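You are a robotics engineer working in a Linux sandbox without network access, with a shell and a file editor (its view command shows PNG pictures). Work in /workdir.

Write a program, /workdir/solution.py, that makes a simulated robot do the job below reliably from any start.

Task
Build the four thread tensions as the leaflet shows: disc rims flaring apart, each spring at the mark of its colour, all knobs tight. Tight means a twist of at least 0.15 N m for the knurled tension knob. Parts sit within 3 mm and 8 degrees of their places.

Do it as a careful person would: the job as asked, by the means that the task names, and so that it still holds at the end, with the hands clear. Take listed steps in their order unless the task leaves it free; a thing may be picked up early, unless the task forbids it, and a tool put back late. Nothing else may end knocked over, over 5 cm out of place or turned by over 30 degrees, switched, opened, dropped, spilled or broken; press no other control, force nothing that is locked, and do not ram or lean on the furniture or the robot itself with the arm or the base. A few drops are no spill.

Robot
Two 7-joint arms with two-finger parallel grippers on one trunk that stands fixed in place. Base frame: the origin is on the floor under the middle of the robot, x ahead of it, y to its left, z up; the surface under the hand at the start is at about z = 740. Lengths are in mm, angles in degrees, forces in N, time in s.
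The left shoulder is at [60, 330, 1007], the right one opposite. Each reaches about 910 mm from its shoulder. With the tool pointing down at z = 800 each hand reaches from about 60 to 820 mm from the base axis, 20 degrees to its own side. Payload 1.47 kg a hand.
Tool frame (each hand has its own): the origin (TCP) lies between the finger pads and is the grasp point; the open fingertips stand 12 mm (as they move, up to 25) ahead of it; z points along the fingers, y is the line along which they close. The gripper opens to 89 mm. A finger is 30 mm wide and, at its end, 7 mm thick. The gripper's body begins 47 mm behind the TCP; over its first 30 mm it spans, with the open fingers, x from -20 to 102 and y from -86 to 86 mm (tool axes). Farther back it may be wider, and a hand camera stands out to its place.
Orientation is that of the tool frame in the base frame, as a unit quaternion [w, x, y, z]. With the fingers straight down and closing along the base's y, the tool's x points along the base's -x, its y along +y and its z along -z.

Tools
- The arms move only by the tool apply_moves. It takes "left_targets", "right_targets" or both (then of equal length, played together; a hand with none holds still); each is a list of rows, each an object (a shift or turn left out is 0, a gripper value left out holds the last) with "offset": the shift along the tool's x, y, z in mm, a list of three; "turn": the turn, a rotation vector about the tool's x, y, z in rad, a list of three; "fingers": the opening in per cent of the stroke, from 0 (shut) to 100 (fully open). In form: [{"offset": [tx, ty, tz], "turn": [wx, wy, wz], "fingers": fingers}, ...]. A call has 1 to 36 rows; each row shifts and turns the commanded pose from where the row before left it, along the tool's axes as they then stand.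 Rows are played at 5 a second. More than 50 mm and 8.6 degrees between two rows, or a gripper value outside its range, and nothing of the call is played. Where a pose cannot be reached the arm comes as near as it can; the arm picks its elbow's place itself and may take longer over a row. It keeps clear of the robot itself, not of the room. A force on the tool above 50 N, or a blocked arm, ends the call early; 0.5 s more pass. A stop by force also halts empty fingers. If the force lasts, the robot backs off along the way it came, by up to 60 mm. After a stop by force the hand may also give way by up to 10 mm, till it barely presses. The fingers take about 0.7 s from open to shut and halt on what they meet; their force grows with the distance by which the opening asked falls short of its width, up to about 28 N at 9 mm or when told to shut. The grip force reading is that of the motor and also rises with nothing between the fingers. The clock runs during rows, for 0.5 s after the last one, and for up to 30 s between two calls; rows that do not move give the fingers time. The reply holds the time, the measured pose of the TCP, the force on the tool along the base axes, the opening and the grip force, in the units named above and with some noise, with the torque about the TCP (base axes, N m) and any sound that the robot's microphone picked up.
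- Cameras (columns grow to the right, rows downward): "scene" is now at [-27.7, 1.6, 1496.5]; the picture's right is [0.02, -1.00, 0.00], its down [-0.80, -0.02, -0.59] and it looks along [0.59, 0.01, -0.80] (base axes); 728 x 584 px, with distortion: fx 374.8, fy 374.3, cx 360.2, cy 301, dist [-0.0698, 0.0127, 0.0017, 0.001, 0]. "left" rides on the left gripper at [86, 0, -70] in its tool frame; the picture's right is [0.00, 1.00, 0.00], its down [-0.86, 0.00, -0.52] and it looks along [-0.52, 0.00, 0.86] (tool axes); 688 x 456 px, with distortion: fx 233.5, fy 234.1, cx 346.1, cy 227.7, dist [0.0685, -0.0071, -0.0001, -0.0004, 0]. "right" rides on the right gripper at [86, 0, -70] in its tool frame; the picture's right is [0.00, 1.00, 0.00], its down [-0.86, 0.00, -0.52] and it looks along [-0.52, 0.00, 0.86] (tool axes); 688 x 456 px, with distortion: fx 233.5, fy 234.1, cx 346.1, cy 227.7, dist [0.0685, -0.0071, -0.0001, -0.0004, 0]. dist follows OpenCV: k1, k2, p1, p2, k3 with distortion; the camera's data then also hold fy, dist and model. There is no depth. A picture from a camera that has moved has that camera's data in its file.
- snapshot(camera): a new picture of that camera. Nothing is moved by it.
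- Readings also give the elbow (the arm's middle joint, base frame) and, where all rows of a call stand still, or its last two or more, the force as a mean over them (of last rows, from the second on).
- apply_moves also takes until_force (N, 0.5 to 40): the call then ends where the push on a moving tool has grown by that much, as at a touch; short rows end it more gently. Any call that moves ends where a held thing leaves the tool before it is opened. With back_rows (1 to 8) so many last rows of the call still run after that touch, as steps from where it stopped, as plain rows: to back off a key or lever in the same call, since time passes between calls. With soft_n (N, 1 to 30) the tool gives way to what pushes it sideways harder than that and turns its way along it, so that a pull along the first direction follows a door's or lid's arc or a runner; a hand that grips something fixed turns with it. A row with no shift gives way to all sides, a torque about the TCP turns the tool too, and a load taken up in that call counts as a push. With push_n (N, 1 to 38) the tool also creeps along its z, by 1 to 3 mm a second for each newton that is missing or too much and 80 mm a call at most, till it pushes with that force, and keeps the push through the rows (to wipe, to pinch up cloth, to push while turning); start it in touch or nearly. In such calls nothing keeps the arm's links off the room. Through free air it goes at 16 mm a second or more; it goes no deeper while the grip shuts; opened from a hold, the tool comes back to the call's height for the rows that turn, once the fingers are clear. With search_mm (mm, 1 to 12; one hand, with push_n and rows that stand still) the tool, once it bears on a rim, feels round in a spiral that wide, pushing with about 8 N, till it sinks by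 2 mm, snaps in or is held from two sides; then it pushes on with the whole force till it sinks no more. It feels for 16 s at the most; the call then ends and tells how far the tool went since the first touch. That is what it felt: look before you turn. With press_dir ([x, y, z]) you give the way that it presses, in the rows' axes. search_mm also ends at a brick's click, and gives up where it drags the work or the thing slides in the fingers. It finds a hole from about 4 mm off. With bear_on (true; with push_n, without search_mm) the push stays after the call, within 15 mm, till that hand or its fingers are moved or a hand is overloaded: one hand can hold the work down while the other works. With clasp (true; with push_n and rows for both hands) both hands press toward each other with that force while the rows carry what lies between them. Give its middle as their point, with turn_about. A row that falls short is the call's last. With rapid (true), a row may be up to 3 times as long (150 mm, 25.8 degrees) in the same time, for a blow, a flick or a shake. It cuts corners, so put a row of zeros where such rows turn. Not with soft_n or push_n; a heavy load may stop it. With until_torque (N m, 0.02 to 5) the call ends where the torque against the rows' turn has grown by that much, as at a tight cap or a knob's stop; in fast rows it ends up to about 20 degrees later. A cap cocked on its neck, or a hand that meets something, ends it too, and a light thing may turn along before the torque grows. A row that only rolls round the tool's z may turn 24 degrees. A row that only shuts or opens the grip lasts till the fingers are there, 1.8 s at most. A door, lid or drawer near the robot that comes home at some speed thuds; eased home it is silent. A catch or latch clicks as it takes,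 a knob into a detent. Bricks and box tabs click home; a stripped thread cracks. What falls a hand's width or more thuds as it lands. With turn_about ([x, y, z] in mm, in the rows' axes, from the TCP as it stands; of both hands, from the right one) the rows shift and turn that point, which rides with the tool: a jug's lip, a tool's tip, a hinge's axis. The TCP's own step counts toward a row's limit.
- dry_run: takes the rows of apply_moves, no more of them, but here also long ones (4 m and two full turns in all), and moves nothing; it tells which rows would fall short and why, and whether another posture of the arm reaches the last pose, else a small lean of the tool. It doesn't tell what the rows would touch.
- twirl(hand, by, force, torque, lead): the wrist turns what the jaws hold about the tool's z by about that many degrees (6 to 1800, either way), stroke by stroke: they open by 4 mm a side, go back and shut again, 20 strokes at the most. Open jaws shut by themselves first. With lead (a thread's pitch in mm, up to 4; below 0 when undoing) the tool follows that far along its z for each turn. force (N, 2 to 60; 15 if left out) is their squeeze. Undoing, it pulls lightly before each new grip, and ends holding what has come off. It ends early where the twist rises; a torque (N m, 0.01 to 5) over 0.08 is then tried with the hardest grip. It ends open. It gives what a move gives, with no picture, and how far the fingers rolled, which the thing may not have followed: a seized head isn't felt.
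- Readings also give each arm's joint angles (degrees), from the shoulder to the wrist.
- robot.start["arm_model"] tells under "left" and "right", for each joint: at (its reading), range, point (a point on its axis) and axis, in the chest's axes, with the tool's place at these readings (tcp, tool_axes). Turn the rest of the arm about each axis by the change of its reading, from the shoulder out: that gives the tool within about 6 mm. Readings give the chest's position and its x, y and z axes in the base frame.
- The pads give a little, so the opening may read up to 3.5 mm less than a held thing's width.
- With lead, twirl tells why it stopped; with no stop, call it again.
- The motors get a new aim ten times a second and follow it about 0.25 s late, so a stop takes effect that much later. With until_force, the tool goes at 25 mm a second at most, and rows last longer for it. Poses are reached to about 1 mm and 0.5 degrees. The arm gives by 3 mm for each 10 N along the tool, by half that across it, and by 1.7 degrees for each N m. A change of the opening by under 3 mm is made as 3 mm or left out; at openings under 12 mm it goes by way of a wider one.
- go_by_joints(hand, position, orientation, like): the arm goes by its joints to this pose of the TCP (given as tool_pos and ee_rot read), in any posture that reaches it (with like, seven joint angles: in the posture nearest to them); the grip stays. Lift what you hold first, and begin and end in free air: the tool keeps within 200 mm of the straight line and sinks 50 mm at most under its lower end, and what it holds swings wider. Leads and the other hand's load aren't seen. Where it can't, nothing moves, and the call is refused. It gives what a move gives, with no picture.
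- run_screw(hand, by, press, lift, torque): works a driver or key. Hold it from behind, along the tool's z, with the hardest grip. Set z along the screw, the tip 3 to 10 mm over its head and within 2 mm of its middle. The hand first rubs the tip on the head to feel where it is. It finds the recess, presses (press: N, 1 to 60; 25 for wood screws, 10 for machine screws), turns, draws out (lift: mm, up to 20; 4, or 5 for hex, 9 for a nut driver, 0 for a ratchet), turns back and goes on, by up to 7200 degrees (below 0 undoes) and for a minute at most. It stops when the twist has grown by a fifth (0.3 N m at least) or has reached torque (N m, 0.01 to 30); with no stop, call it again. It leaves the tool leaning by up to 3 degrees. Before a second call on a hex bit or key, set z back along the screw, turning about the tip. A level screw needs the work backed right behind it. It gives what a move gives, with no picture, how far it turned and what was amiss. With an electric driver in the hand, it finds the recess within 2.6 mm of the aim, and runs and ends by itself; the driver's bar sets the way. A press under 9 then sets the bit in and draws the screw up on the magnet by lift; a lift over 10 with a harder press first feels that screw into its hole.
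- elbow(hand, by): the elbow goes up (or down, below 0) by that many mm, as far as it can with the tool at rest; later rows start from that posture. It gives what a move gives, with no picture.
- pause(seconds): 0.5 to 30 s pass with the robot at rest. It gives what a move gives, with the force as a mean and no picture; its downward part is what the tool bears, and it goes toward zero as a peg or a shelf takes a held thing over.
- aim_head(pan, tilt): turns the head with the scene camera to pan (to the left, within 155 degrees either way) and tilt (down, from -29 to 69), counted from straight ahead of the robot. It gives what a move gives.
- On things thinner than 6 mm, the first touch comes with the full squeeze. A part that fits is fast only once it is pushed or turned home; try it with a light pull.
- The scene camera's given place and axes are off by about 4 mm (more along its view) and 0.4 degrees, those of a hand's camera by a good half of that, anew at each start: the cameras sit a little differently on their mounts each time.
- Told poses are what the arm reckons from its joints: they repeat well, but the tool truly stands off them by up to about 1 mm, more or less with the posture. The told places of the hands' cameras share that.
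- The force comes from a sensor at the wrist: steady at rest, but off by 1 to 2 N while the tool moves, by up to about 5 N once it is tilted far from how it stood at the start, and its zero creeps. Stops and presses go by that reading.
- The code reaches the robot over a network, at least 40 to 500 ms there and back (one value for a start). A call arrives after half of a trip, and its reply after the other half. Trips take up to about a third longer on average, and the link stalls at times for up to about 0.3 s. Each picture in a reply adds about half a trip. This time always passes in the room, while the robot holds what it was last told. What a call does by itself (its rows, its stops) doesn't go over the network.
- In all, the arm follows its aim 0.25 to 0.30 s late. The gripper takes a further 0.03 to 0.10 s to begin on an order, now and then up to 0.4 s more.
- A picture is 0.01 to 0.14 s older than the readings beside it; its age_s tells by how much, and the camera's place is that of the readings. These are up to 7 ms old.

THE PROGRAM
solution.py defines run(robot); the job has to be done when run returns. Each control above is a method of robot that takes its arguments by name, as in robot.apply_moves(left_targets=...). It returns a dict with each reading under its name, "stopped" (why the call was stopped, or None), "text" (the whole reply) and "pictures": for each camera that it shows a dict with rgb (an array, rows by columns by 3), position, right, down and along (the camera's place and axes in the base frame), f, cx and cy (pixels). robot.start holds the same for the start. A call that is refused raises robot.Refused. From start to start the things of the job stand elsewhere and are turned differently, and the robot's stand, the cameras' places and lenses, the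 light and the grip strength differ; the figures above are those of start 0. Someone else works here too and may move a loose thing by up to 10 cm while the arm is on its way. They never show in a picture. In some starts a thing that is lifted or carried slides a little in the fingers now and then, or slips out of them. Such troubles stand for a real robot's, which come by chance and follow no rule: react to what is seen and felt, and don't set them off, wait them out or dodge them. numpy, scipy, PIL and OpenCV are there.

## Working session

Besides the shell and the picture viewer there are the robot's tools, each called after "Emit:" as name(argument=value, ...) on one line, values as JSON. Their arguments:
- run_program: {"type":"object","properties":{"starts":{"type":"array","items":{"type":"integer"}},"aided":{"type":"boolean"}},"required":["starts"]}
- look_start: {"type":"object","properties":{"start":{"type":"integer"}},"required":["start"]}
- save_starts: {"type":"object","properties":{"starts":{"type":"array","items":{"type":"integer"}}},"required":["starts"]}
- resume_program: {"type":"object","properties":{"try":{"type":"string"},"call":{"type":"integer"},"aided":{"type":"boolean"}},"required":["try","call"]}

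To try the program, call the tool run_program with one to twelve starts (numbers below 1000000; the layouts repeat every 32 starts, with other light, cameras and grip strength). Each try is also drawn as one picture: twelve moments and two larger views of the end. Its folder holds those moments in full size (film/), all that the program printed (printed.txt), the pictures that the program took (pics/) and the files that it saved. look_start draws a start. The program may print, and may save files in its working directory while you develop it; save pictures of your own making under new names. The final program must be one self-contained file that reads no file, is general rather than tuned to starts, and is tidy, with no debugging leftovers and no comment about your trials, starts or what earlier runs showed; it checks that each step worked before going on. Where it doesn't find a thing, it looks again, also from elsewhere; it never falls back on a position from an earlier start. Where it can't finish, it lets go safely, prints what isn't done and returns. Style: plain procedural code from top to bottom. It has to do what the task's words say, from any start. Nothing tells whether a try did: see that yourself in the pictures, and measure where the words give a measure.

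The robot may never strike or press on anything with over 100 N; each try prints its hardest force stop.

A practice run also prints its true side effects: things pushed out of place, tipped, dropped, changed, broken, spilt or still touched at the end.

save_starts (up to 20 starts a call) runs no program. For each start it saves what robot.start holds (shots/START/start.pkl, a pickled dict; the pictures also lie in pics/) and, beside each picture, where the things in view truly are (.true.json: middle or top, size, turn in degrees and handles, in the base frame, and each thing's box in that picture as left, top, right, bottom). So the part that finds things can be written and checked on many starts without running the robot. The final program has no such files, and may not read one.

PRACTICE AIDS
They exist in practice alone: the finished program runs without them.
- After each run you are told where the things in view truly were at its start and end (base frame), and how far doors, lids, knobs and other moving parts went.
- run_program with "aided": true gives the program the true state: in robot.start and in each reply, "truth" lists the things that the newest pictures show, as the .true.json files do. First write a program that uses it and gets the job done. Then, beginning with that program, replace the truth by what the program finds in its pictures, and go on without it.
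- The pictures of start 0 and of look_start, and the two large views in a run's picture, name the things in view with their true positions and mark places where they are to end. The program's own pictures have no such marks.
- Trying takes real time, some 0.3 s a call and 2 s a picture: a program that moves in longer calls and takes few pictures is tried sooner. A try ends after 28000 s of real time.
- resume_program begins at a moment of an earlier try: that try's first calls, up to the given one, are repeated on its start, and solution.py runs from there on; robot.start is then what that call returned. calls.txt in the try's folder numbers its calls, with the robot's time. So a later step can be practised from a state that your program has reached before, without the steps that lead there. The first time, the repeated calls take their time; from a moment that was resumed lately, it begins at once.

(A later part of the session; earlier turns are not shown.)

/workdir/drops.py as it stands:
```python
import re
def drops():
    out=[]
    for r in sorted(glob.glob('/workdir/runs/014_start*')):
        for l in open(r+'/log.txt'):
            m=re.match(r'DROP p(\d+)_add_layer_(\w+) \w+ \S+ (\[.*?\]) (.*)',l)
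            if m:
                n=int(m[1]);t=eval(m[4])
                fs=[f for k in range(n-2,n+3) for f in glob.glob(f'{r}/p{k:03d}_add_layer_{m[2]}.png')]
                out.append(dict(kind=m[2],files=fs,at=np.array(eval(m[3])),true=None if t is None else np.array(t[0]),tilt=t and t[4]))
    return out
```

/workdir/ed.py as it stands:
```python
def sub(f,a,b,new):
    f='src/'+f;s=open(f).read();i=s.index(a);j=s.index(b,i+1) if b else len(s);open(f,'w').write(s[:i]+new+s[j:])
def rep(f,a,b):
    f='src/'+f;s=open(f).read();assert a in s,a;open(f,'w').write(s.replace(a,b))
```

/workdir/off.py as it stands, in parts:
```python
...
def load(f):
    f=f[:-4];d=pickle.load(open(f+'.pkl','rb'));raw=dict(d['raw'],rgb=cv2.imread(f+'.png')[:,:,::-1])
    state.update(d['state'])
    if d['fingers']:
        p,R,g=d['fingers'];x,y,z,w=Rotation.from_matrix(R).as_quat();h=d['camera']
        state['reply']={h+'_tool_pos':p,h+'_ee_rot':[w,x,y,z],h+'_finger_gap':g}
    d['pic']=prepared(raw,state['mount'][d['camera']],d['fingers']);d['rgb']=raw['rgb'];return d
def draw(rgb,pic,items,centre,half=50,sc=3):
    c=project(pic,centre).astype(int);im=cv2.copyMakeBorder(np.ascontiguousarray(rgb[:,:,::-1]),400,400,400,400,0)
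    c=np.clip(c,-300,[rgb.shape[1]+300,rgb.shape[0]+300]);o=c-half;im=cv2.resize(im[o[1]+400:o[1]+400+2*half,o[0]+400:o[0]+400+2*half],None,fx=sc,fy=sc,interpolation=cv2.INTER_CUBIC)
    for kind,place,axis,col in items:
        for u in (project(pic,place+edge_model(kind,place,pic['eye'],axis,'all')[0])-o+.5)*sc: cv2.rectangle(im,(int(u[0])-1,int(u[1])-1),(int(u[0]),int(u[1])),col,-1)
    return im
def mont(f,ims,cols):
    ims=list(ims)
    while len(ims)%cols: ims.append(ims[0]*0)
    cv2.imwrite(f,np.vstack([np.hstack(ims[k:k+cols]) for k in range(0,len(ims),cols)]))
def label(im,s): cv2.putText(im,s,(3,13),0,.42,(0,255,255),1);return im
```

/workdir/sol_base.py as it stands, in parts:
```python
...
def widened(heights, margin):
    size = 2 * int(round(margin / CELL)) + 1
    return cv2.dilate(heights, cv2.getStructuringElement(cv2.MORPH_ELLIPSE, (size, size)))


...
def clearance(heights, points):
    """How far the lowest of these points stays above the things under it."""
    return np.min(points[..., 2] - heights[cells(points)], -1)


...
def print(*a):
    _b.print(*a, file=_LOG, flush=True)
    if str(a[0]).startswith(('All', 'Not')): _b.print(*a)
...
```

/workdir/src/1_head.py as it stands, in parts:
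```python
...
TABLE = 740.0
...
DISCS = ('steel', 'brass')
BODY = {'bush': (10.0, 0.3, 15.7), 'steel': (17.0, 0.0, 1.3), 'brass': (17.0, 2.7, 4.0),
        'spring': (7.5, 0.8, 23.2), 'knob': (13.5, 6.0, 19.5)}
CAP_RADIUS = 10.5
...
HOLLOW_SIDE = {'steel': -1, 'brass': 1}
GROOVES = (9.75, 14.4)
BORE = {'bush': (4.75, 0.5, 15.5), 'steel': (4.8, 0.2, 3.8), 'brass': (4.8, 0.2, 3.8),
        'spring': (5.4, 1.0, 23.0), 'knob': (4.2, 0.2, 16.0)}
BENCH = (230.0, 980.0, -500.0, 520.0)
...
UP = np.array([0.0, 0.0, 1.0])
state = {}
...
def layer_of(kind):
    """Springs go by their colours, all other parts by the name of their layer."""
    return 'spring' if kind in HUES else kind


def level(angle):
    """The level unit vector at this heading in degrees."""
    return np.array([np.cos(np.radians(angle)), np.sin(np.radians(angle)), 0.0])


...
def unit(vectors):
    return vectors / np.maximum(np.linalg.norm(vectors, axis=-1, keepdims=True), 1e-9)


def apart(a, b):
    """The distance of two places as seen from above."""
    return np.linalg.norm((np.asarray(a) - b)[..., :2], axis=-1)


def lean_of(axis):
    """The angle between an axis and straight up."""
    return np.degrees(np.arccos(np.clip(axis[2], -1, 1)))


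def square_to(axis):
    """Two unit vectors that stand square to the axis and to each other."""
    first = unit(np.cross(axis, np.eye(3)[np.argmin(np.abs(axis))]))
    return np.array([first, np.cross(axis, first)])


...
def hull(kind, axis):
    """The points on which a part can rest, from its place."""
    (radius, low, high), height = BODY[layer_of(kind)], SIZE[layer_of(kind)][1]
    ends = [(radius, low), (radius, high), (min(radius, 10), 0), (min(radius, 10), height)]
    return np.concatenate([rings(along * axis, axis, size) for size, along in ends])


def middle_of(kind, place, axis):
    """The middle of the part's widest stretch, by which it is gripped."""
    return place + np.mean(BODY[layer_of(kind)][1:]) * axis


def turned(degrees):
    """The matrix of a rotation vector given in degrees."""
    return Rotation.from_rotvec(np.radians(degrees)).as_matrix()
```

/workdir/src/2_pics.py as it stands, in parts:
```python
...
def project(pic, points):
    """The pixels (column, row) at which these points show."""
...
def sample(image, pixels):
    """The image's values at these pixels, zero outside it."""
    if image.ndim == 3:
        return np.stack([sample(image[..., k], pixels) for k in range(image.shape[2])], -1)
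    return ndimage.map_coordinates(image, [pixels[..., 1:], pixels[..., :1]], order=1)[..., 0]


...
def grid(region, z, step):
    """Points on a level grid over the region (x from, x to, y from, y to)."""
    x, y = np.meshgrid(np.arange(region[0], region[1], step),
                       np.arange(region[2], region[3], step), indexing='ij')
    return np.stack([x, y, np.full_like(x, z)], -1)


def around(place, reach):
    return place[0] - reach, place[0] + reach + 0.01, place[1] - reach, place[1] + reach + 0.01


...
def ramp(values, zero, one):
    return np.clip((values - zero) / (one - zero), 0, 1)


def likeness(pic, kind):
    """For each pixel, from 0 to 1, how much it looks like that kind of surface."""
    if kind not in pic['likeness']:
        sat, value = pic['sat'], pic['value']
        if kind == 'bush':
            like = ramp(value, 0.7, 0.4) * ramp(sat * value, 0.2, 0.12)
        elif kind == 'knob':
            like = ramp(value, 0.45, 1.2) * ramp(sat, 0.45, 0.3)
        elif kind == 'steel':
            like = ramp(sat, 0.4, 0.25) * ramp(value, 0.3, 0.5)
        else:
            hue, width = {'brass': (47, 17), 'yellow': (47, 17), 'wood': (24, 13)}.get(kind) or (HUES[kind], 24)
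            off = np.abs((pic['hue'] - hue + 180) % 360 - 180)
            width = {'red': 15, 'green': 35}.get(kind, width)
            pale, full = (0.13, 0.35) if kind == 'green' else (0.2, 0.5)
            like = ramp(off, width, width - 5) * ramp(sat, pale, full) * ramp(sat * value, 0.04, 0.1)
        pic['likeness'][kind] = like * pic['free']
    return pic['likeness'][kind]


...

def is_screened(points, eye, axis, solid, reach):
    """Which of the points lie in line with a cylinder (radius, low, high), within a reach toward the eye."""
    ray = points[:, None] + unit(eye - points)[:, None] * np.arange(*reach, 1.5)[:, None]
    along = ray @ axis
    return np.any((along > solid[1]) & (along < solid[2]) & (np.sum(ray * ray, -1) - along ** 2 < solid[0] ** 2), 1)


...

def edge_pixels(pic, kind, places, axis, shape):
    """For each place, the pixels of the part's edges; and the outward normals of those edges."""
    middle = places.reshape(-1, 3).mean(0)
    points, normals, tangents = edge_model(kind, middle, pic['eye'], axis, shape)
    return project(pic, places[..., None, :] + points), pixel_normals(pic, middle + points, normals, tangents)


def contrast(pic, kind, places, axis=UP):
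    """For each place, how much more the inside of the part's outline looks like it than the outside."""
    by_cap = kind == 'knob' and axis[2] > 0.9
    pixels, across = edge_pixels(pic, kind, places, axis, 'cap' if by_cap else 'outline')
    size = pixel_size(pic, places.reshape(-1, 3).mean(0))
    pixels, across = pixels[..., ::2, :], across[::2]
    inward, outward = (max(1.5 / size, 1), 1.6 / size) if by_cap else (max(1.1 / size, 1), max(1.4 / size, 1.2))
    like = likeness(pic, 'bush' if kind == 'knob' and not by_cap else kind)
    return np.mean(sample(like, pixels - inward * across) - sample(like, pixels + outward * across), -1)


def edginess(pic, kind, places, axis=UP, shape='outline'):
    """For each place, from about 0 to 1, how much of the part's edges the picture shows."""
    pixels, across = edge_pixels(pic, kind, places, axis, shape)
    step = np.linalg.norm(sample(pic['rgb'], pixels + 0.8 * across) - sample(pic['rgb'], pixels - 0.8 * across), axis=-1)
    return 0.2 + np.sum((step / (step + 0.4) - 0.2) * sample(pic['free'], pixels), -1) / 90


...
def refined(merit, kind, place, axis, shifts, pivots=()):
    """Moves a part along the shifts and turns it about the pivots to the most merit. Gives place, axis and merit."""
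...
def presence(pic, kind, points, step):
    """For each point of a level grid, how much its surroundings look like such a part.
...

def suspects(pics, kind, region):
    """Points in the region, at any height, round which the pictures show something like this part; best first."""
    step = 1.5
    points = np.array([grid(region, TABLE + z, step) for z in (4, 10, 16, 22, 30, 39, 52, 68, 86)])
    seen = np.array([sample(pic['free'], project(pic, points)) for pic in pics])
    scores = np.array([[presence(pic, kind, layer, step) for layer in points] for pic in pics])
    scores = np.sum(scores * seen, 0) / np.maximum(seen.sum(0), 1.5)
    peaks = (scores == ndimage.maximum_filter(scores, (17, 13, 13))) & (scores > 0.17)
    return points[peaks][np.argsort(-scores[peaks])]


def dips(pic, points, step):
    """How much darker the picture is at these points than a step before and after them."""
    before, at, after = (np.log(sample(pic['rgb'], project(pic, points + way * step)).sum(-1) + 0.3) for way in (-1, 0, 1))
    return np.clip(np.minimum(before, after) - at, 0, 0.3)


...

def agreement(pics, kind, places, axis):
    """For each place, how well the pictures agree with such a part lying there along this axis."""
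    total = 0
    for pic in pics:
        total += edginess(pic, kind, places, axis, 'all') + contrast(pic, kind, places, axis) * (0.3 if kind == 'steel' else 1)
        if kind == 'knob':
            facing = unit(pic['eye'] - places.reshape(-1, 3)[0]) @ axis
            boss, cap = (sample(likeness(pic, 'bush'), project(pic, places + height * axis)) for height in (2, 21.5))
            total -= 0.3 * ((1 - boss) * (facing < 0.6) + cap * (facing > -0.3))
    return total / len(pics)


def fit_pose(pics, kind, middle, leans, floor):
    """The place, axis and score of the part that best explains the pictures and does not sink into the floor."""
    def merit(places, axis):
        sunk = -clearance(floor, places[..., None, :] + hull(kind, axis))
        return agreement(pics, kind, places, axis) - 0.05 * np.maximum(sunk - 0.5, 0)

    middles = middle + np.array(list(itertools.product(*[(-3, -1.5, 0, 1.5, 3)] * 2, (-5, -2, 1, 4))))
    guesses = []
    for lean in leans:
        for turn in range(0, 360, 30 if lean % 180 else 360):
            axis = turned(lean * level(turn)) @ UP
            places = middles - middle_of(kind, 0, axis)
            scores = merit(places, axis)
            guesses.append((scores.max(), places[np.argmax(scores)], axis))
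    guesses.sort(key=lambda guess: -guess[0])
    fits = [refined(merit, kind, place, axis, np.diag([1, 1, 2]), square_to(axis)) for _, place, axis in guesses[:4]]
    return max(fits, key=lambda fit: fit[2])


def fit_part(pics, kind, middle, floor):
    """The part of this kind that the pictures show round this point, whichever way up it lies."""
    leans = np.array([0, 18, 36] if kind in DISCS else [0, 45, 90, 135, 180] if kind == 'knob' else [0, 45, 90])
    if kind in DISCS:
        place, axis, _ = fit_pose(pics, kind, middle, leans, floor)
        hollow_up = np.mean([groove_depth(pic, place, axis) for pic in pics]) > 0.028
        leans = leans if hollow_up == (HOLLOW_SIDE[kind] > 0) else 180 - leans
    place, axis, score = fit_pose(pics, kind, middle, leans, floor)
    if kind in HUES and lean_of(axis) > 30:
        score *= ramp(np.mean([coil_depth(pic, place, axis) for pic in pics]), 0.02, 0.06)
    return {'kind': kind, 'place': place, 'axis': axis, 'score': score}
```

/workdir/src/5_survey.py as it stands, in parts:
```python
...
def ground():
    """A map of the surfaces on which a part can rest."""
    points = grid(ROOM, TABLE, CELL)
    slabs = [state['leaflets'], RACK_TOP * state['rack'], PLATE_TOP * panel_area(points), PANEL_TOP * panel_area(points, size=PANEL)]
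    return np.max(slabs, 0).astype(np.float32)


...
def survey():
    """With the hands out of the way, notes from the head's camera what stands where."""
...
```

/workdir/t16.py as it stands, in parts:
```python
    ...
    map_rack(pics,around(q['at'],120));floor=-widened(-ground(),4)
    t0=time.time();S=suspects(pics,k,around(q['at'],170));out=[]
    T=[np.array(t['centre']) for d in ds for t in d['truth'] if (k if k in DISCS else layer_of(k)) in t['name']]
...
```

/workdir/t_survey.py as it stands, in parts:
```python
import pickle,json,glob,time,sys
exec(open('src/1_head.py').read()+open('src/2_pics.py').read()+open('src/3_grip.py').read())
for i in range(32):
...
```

```bash
cd /workdir && python3 - <<'E'
exec(open('ed.py').read())
sub('2_pics.py','def is_screened','def edge_pixels','''def is_screened(points, eye, axis, solid, start):
    """Which of the points have a cylinder (radius, low, high) on their line of sight, from this far toward the eye on."""
    ray = points[:, None] + unit(eye - points)[:, None] * np.arange(start, 30, 1.5)[:, None]
    along = ray @ axis
    across = np.sqrt(np.abs(np.sum(ray * ray, -1) - along ** 2))
    return np.any((across < solid[0] - 0.5) & (along > solid[1] + 0.5) & (along < solid[2] - 0.5), 1)


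def edge_model(kind, place, eye, axis, shape):
    """A part's edges as seen from the eye: points from its place, outward normals and tangents.

    shape is 'cap' for a knob's pale cap, 'outline' for the outline alone, 'all' for the edges within it too.
    """
    body = (CAP_RADIUS, 20.0, 20.0) if shape == 'cap' else BODY[layer_of(kind)]
    solids = [body, BOSS] if kind == 'knob' and axis[2] < 0.9 else [body]
    eye = eye - place
    above = eye @ axis
    toward = eye - above * axis + 1e-6
    angles = np.radians(np.arange(-177.5, 180, 5))
    radial = np.cos(angles)[:, None] * unit(toward) + np.sin(angles)[:, None] * np.cross(axis, unit(toward))
    edges = []

    def add(size, height, which, normals=radial):
        edges.append((size * radial[which] + height * axis, normals[which], np.cross(axis, radial[which])))

    for radius, low, high in solids:
        flank = np.arccos(min(1.0, radius / np.linalg.norm(toward)))
        near = np.abs(angles) < flank
        for height, sign, facing in ((high, 1, above > high), (low, -1, above < low)):
            add(radius, height, near ^ facing, radial if facing else np.tile(sign * axis, (len(radial), 1)))
            if facing and shape == 'all' and (kind == 'bush' or (kind == 'knob' and sign < 0)):
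                add(radius, height, near)
        count = int(0.35 * (high - low) * flank * np.linalg.norm(toward) / np.linalg.norm(eye))
        for side in radial[[np.argmin(np.abs(angles - flank)), np.argmin(np.abs(angles + flank))]]:
            heights = np.linspace(low, high, count + 2)[1:-1, None]
            edges.append((radius * side + heights * axis, np.tile(side, (count, 1)), np.tile(axis, (count, 1))))
    sign = int(above > body[2]) - int(above < body[1])
    if shape == 'all' and sign > 0 and kind == 'knob':
        add(CAP_RADIUS, 20.0, slice(None))
    elif shape == 'all' and sign:
        every_other = np.arange(len(radial)) % 2 == 0
        bore, *mouths = BORE[layer_of(kind)]
        back, front = mouths[::sign]
        sight = eye - back * axis - bore * radial
        through = bore * radial + (front - back) * (sight / (sight @ axis)[:, None] - axis)
        add(bore, front, every_other)
        add(bore, back, every_other & (np.linalg.norm(through, axis=1) < bore - 0.6) & (kind not in DISCS))
        add(GROOVES[1], 2 + sign, every_other & (HOLLOW_SIDE.get(kind) == sign))
    edges = [np.concatenate(column) for column in zip(*edges)]
    for solid in solids if BOSS in solids else ():
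        shows = ~is_screened(edges[0], eye, axis, solid, 1.5 if shape == 'all' else -30)
        edges = [column[shows] for column in edges]
    return edges


''')
rep('2_pics.py','''    """The place, axis and score of the part that best explains the pictures and does not sink into the floor."""
    def merit(places, axis):
        sunk = -clearance(floor, places[..., None, :] + hull(kind, axis))
        return agreement(pics, kind, places, axis) - 0.05 * np.maximum(sunk - 0.5, 0)
''','''    """The place, axis and score of the part that best explains the pictures.

    It is not to sink into the floor, and it is more likely to stand or lie than to lean.
    """
    def merit(places, axis):
        sunk = -clearance(floor, places[..., None, :] + hull(kind, axis))
        aslant = ramp(abs((lean_of(axis) + 45) % 90 - 45), 0, 10)
        return agreement(pics, kind, places, axis) - 0.05 * np.maximum(sunk - 0.5, 0) - 0.06 * aslant
''')
E
cat > t21.py <<'E'
exec(open('off.py').read());exec(open('drops.py').read())
ims=[];Q=[q for q in drops() if q['kind']=='knob']
sel=[(1,324,94),(2,592,-170),(3,596,-180),(4,521,34),(4,520,-86),(7,523,-87),(8,372,-172),(10,460,-191),(11,457,-192),(11,380,-172),(13,532,-152),(14,509,-115),(15,683,-324),(15,509,-114),(5,570,-29),(0,435,-179)]
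for n,x,y in sel:
    q=Q[n];r=q['files'][0].rsplit('/',1)[0]
    d=load(sorted(glob.glob(r+'/*survey*.png'))[0]);state['working']=set();state['refuted']=[];state.pop('rack',0);look=lambda c:d['pic'];survey()
    ds=[load(f) for f in q['files'][-3:]];pics=[d['pic'] for d in ds];k='knob'
    floor=-widened(-ground(),4)
    S=suspects(pics,k,around((x,y),20));t0=time.time()
    P=fit_part(pics,k,S[0],floor);p,a=P['place'],P['axis'];m=middle_of(k,p,a)
    print(n,S[0],m.round(1),round(lean_of(a)),round(P['score'],2),round(time.time()-t0,1))
    ims+=[label(draw(d['rgb'],d['pic'],[(k,p,a,(255,0,255))],m,half=32,sc=3),f"{k} {lean_of(a):.0f} {P['score']:.2f}") for d in ds]
mont('v/a.png',ims,9)
E
python3 t21.py
```

```text
1 [343.   84.5 779. ] [342.7  87.9 774.5] 128 0.3 4.0
2 [ 572. -151.  826.] [ 570.2 -150.7  820.5] 1 0.23 3.2
3 [ 583.5 -161.   792. ] [ 586.8 -157.6  783. ] 91 0.27 3.7
4 [508.5  14.  779. ] [506.7  18.7 771.6] 90 0.34 5.2Traceback (most recent call last):
  File "/workdir/t21.py", line 10, in <module>
    P=fit_part(pics,k,S[0],floor);p,a=P['place'],P['axis'];m=middle_of(k,p,a)
                      ~^^^
IndexError: index 0 is out of bounds for axis 0 with size 0
```

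View /workdir/v/a.png

```text
read_image /workdir/v/a.png failed: ret.returncode=1, ret.stderr=b'convert: the picture is 1728x6144 pixels; each side may be at most 4096\n'
```

```bash
cd /workdir && python3 - <<'E'
exec(open('ed.py').read())
sub('2_pics.py','def suspects','def dips','''def suspects(pics, kind, near, reach):
    """Points within reach, at any height, round which the pictures show something like this part; best first."""
    step = 1.5
    points = np.array([grid(around(near, reach + 45), TABLE + z, step) for z in (4, 10, 16, 22, 30, 39, 52, 68, 86)])
    seen = np.array([sample(pic['free'], project(pic, points)) for pic in pics])
    scores = np.array([[presence(pic, kind, layer, step) for layer in points] for pic in pics])
    scores = np.sum(scores * seen, 0) / np.maximum(seen.sum(0), 1.5)
    peaks = (scores == ndimage.maximum_filter(scores, (17, 13, 13))) & (scores > 0.17) & (apart(points, near) < reach)
    return points[peaks][np.argsort(-scores[peaks])]


''')
E
sed -i 's/suspects(pics,k,around((x,y),20))/suspects(pics,k,np.array([x,y,740]),20)/' t21.py; sed -i "s/suspects(pics,k,around(q\['at'\],170))/suspects(pics,k,q['at'],170)/" t16.py; python3 t21.py
```

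```text
1 [317.5 101.  750. ] [323.2 101.7 755.6] 45 0.75 4.8
2 [ 590. -175.  762.] [ 591.8 -170.8  750.7] 176 1.13 5.6
3 [ 594. -173.  770.] [ 595.7 -179.5  751.9] 151 0.76 5.9
4 [517.5  33.5 744. ] [515.7  31.8 747.6] 176 0.7 5.2
4 [516.5 -89.5 750. ] [519.9 -86.1 748.8] 179 1.27 4.8
7 [524. -92. 750.] [522.3 -86.6 753.3] 90 0.67 4.3
8 [ 370.  -172.5  762. ] [ 373.3 -171.   749.6] 152 1.08 4.5
10 [ 458.  -191.5  762. ] [ 457.5 -188.6  753.7] 135 0.89 4.9
11 [ 462.5 -194.   770. ] [ 461.1 -194.9  761. ] 175 0.84 4.8
11 [ 376.5 -175.5  744. ] [ 372.5 -170.4  746.9] 179 0.72 7.1
13 [ 530. -151.  750.] [ 530.2 -153.3  749.1] 177 0.85 4.2
14 [ 507. -114.  756.] [ 509.1 -115.2  748.2] 178 1.44 4.1
15 [ 681. -320.  762.] [ 681.6 -323.4  748.6] 178 0.98 4.8
15 [ 520.5 -126.5  770. ] [ 520.2 -128.9  763.3] 179 0.55 5.7
5 [571.  -29.5 762. ] [569.8 -28.5 770.4] 1 1.99 4.1
0 [ 433.  -176.5  770. ] [ 434.9 -179.4  752.6] 0 1.9 4.5
```

View /workdir/v/a.png

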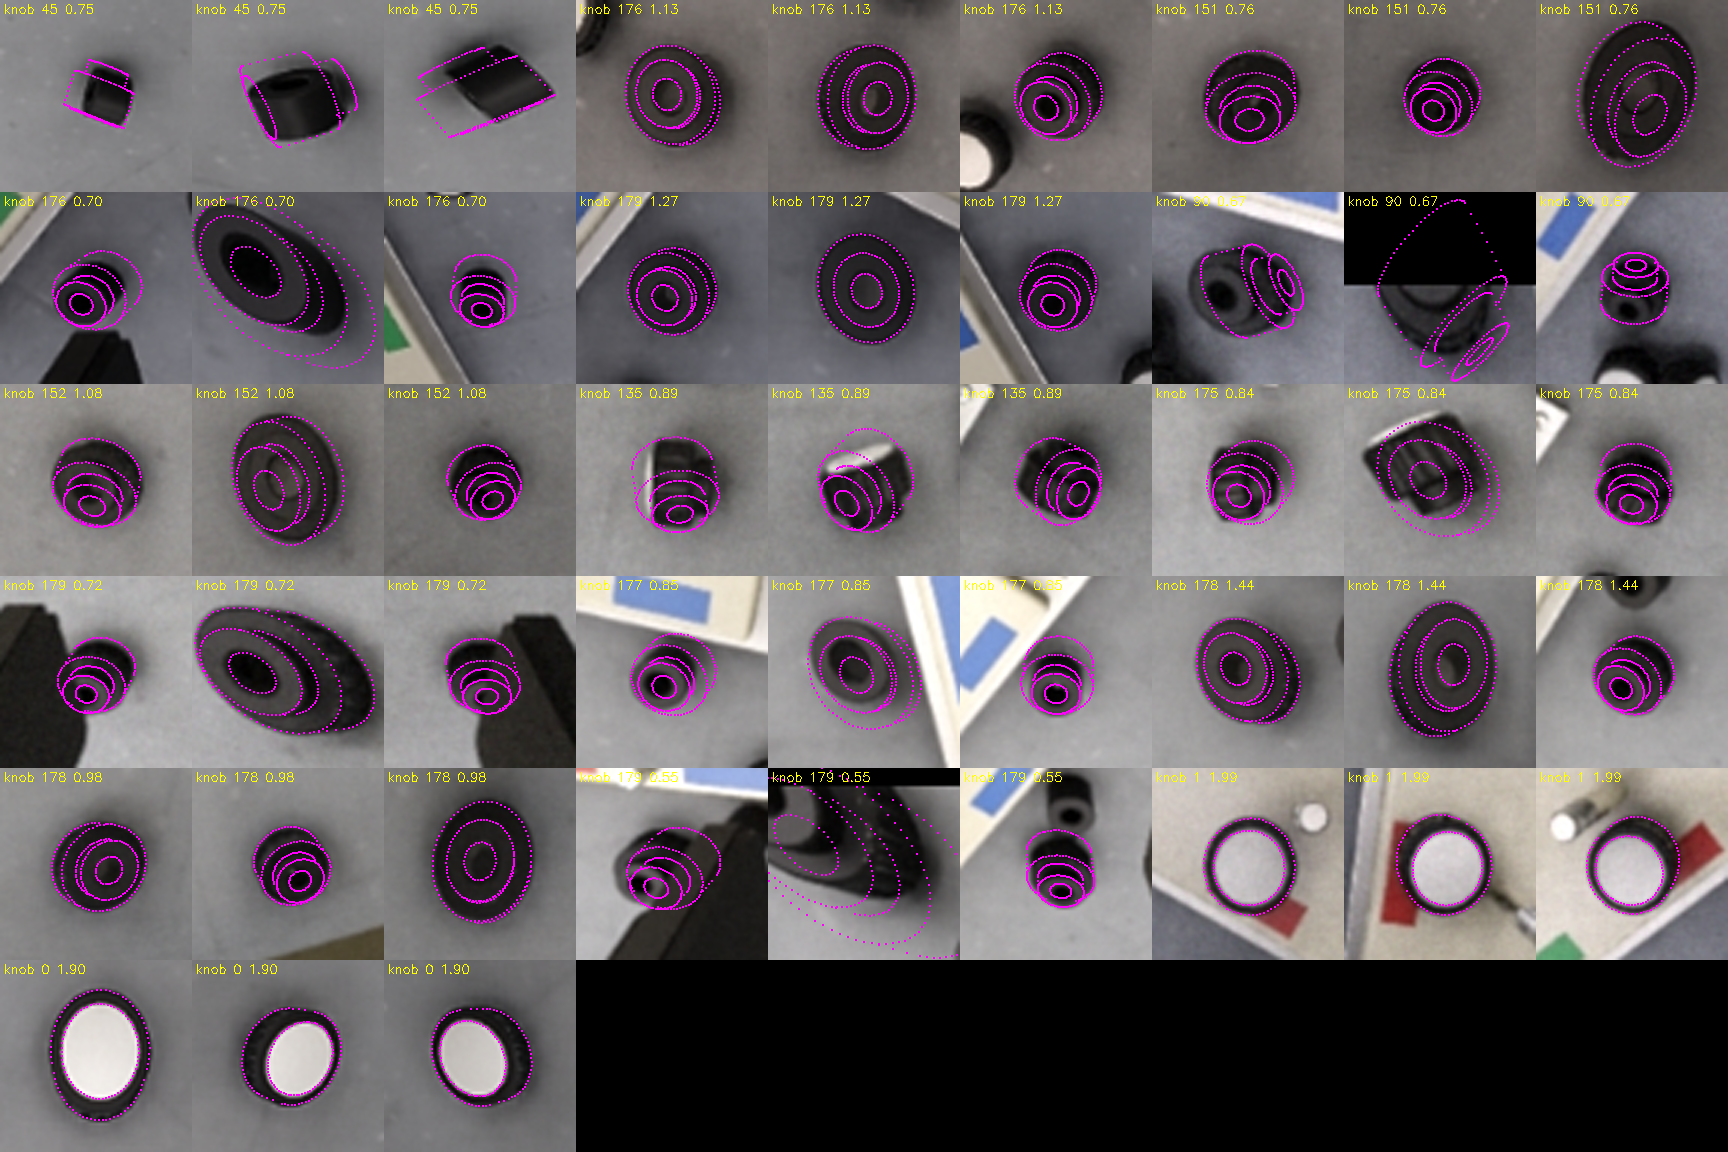

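```bash
cd /workdir && python3 - <<'E'
exec(open('ed.py').read())
rep('1_head.py',"""BORE = {'bush': (4.75, 0.5, 15.5), 'steel': (4.8, 0.2, 3.8), 'brass': (4.8, 0.2, 3.8),
        'spring': (5.4, 1.0, 23.0), 'knob': (4.2, 0.2, 16.0)}""","""BORE = {'bush': (4.75, 0.5, 15.5), 'steel': (4.8, 0.2, 3.8), 'brass': (4.8, 0.2, 3.8), 'spring': (5.4, 1.0, 23.0)}""")
sub('2_pics.py','def is_screened','def edge_pixels','''def edge_model(kind, place, eye, axis, shape):
    """A part's edges as seen from the eye: points from its place, outward normals and tangents.

    shape is 'cap' for a knob's pale cap, 'outline' for the outline alone, 'all' for the edges within it too.
    """
    radius, low, high = (CAP_RADIUS, 20.0, 20.0) if shape == 'cap' else BODY[layer_of(kind)]
    above = (eye - place) @ axis
    toward = eye - place - above * axis + 1e-6
    angles = np.radians(np.arange(-177.5, 180, 5))
    radial = np.cos(angles)[:, None] * unit(toward) + np.sin(angles)[:, None] * np.cross(axis, unit(toward))
    flank = np.arccos(min(1.0, radius / np.linalg.norm(toward)))
    near = np.abs(angles) < flank
    edges = []

    def add(size, height, which, normals):
        edges.append((size * radial[which] + height * axis, normals[which], np.cross(axis, radial[which])))

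    ends = [(high, 1, above > high), (low, -1, above < low)]
    for height, sign, facing in ends:
        add(radius, height, near ^ facing, radial if facing else np.tile(sign * axis, (len(radial), 1)))
    count = int(0.35 * (high - low) * flank * np.linalg.norm(toward) / np.linalg.norm(eye - place))
    for side in radial[[np.argmin(np.abs(angles - flank)), np.argmin(np.abs(angles + flank))]]:
        heights = np.linspace(low, high, count + 2)[1:-1, None]
        edges.append((radius * side + heights * axis, np.tile(side, (count, 1)), np.tile(axis, (count, 1))))
    for height, sign, facing in ends if shape == 'all' else ():
        every_other = np.arange(len(radial)) % 2 == 0
        if facing and kind == 'knob' and sign > 0:
            add(CAP_RADIUS, 20.0, np.ones_like(near), radial)
        elif facing and kind != 'knob':
            bore, *mouths = BORE[layer_of(kind)]
            back, front = mouths[::sign]
            sight = eye - place - back * axis - bore * radial
            through = bore * radial + (front - back) * (sight / (sight @ axis)[:, None] - axis)
            add(bore, front, every_other, radial)
            add(bore, back, every_other & (np.linalg.norm(through, axis=1) < bore - 0.6) & (kind not in DISCS), radial)
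            add(GROOVES[1], 2 + sign, every_other & (HOLLOW_SIDE.get(kind) == sign), radial)
            add(radius, height, near & (kind == 'bush'), radial)
    return [np.concatenate(column) for column in zip(*edges)]


''')
sub('2_pics.py','def agreement','def fit_part','''def knob_cover(pic, places, axis):
    """For each place, how well the dark body and the pale cap of a knob lying there fill what the picture shows."""
    eye = pic['eye'] - places.reshape(-1, 3).mean(0)
    points = 11 * axis + grid((-18, 18.1, -18, 18.1), 0, 1.5)[..., :2].reshape(-1, 2) @ square_to(unit(eye))
    sights = unit(eye - points)
    rays = points[:, None] + sights[:, None] * np.arange(-18, 18.1, 1.0)[:, None]
    along = rays @ axis
    across = np.linalg.norm(rays - along[..., None] * axis, axis=-1)
    solid = np.any([(across < radius) & (along > low) & (along < high) for radius, low, high in (BODY['knob'], BOSS)], (0, 2))
    on_top = points - 20 * axis + sights * ((20 - points @ axis) / (sights @ axis + 1e-9))[:, None]
    cap = (np.linalg.norm(on_top, axis=1) < CAP_RADIUS) & (eye @ axis > 20)
    pixels = project(pic, places[..., None, :] + points[solid | cap])
    dark, pale, free = (sample(image, pixels) for image in (likeness(pic, 'bush'), likeness(pic, 'knob'), pic['free']))
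    return np.sum(np.where(cap[solid | cap], 2 * pale - 1.5 * free, dark - 0.5 * free), -1) / 110


def agreement(pics, kind, places, axis):
    """For each place, how well the pictures agree with such a part lying there along this axis."""
    if kind == 'knob':
        return np.mean([knob_cover(pic, places, axis) + 0.5 * edginess(pic, kind, places, axis) for pic in pics], 0)
    weight = 0.3 if kind == 'steel' else 1.0
    return np.mean([edginess(pic, kind, places, axis, 'all') + weight * contrast(pic, kind, places, axis) for pic in pics], 0)


def fit_pose(pics, kind, middle, leans, floor):
    """The place, axis and score of the part that best explains the pictures.

    It is not to sink into the floor, and it is more likely to stand or lie on it than to lean or to be raised.
    """
    def merit(places, axis):
        raised = clearance(floor, places[..., None, :] + hull(kind, axis))
        aslant = ramp(abs((lean_of(axis) + 45) % 90 - 45), 0, 10)
        return agreement(pics, kind, places, axis) - 0.05 * (np.maximum(-raised - 0.5, 0) + aslant + ramp(raised, 0.5, 4))

    middles = middle + np.array([grid(around((0, 0), 4.5), z, 1.5) for z in (0, -5, -1, 3)])
    guesses = []
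    for lean in leans:
        for turn in range(0, 360, 30 if lean % 180 else 360):
            axis = turned(lean * level(turn)) @ UP
            places = middles - middle_of(kind, 0, axis)
            places[0, ..., 2] -= clearance(floor, places[0, ..., None, :] + hull(kind, axis))
            scores = merit(places.reshape(-1, 3), axis)
            guesses.append((scores.max(), places.reshape(-1, 3)[np.argmax(scores)], axis))
    guesses.sort(key=lambda guess: -guess[0])
    fits = [refined(merit, kind, place, axis, np.diag([1, 1, 2]), square_to(axis)) for _, place, axis in guesses[:4]]
    return max(fits, key=lambda fit: fit[2])


''')
rep('2_pics.py',"""    by_cap = kind == 'knob' and axis[2] > 0.9
    pixels, across = edge_pixels(pic, kind, places, axis, 'cap' if by_cap else 'outline')""","""    pixels, across = edge_pixels(pic, kind, places, axis, 'cap' if kind == 'knob' else 'outline')""")
rep('2_pics.py',"if by_cap else (max","if kind == 'knob' else (max")
rep('2_pics.py',"likeness(pic, 'bush' if kind == 'knob' and not by_cap else kind)","likeness(pic, kind)")
E
python3 t21.py
```

```text
1 [317.5 101.  750. ] [318.9  96.5 753. ] 90 0.64 3.5
2 [ 590. -175.  762.] [ 592.  -170.6  747.9] 179 1.44 4.0
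3 [ 594. -173.  770.] [ 595.4 -178.2  753.9] 135 1.41 3.8
4 [517.5  33.5 744. ] [520.1  30.  753.1] 91 0.73 3.9
4 [516.5 -89.5 750. ] [520.  -86.  747.7] 180 1.51 3.6
7 [524. -92. 750.] [520.8 -82.7 748.7] 179 1.14 3.7
8 [ 370.  -172.5  762. ] [ 373.6 -170.6  747.4] 177 1.49 3.3
10 [ 458.  -191.5  762. ] [ 457.6 -188.9  753.1] 90 1.23 3.5
11 [ 462.5 -194.   770. ] [ 457.6 -189.4  753.2] 91 1.34 3.9
11 [ 376.5 -175.5  744. ] [ 372.8 -170.5  747.4] 179 0.91 3.9
13 [ 530. -151.  750.] [ 532.7 -150.9  753. ] 90 0.67 3.6
14 [ 507. -114.  756.] [ 509.2 -115.   747.2] 178 1.49 4.2
15 [ 681. -320.  762.] [ 681.9 -323.8  747.2] 179 1.52 3.8
15 [ 520.5 -126.5  770. ] [ 513.7 -119.3  753.9] 90 0.91 4.2
5 [571.  -29.5 762. ] [570.1 -28.6 770.8] 3 1.11 4.8
0 [ 433.  -176.5  770. ] [ 434.9 -179.4  752.7] 1 1.4 4.2
```

View /workdir/v/a.png

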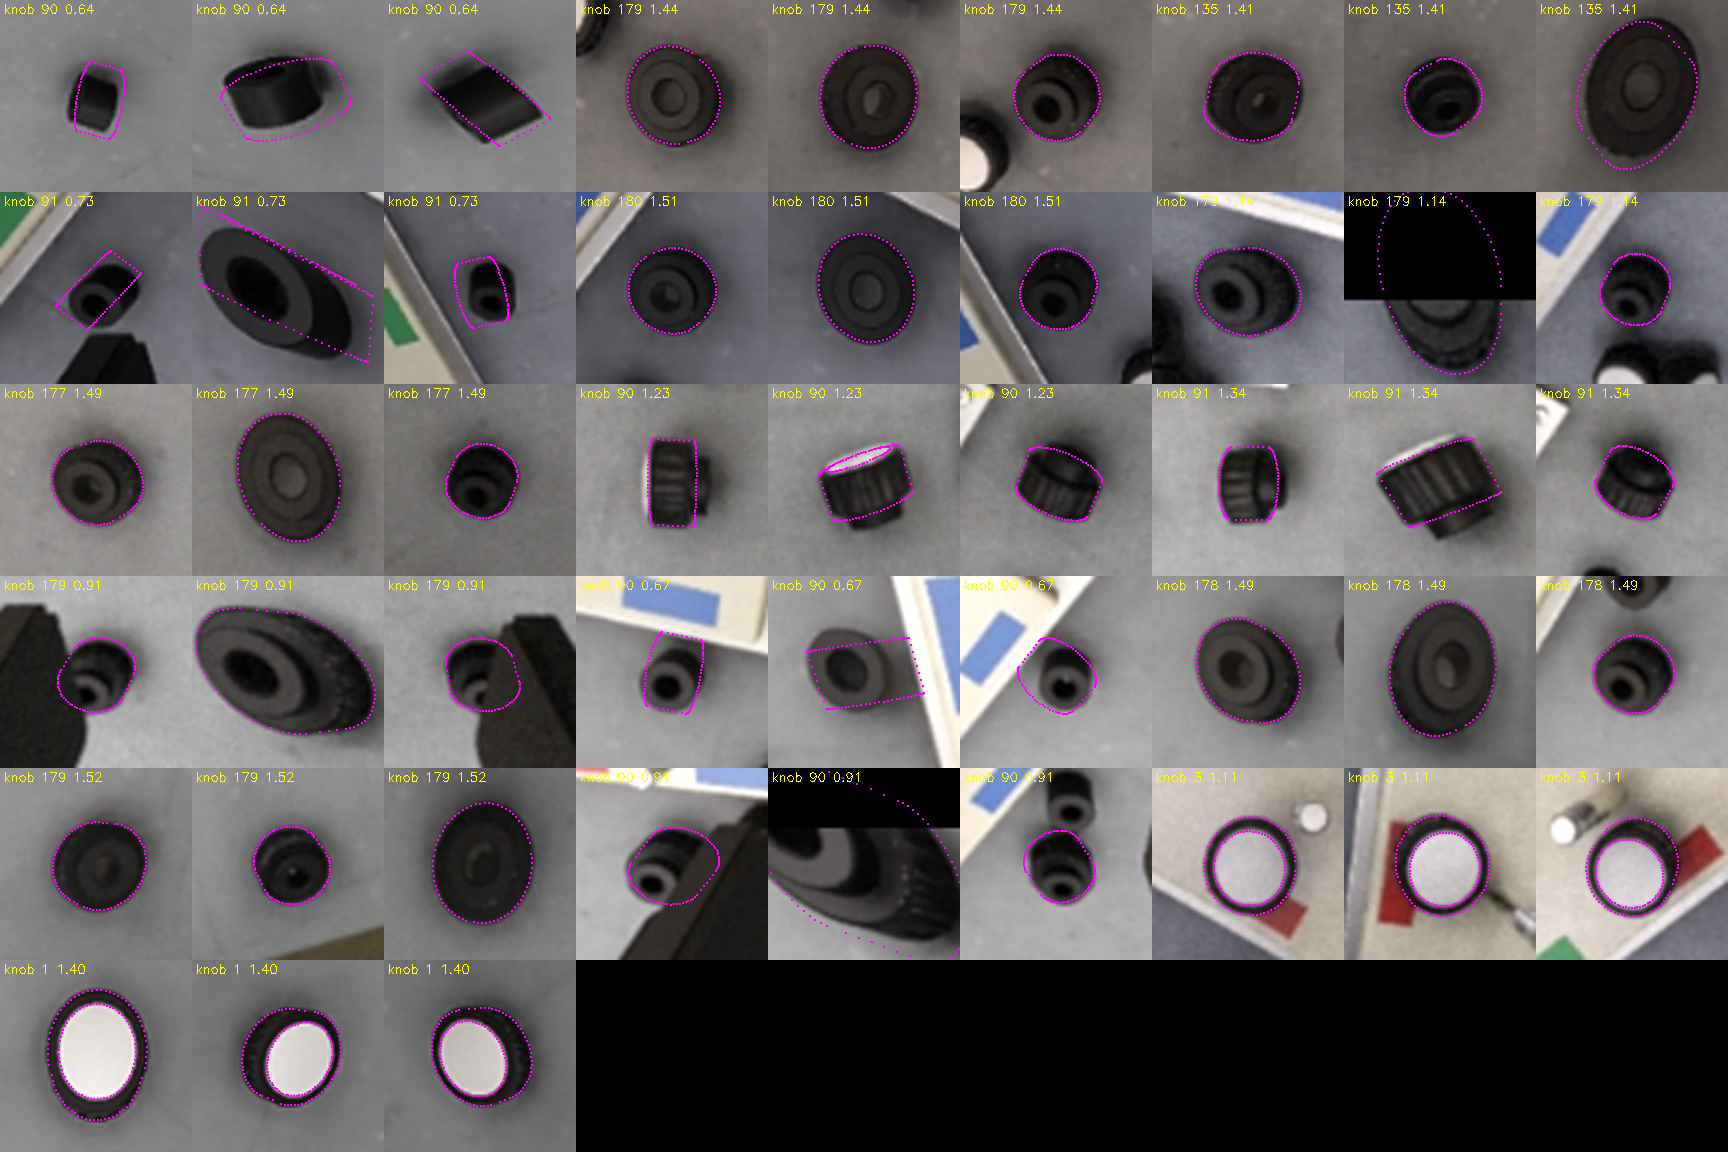

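```bash
cd /workdir && python3 - <<'E'
exec(open('ed.py').read())
sub('2_pics.py','    def merit(places, axis):','def fit_part','''    def merit(places, axis):
        raised = clearance(floor, places[..., None, :] + hull(kind, axis))
        aslant = ramp(abs((lean_of(axis) + 45) % 90 - 45), 0, 10) * (1 if kind in DISCS else 2)
        return agreement(pics, kind, places, axis) - 0.05 * (np.maximum(-raised - 0.5, 0) + aslant + ramp(raised, 0.5, 4))

    middles = middle + np.array([grid(around((0, 0), 4.5), z, 1.5) for z in (0, -5, -1, 3)])
    fits = []
    for lean in leans:
        guesses = []
        for turn in range(0, 360, 30 if lean % 180 else 360):
            axis = turned(lean * level(turn)) @ UP
            places = middles - middle_of(kind, 0, axis)
            places[0, ..., 2] -= clearance(floor, places[0, ..., None, :] + hull(kind, axis))
            scores = merit(places.reshape(-1, 3), axis)
            guesses.append((scores.max(), places.reshape(-1, 3)[np.argmax(scores)], axis))
        guesses.sort(key=lambda guess: -guess[0])
        fits += [refined(merit, kind, place, axis, np.diag([1, 1, 2]), square_to(axis)) for _, place, axis in guesses[:2]]
    return max(fits, key=lambda fit: fit[2])


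''')
rep('2_pics.py',"dark - 0.5 * free), -1) / 110","dark - 0.6 * free), -1) / 90")
E
python3 t21.py > o1.txt & cd /workdir; python3 t16.py "q['kind']!='knob' and q['true'] is not None" False > o2.txt; wait; cat o1.txt; python3 - <<'E'
import re
for l in open('/workdir/o2.txt'):
    h=l.split(' ',3);parts=h[3].strip().split(' | ') if len(h)>3 else []
    T=[p for p in parts if p.startswith('TRUE')];F=[float(re.sub(r' c\S+$','',p).split()[-1]) for p in parts if p.startswith('F')]
    print(h[0],h[1],re.sub(r'\s+',' ',T[0][4:]) if T else '-', 'F',max(F,default=0))
E
```

```text
Still running in the background as job /tmp/bash_jobs.1000/f3a12a56043c (pid 4981).
```

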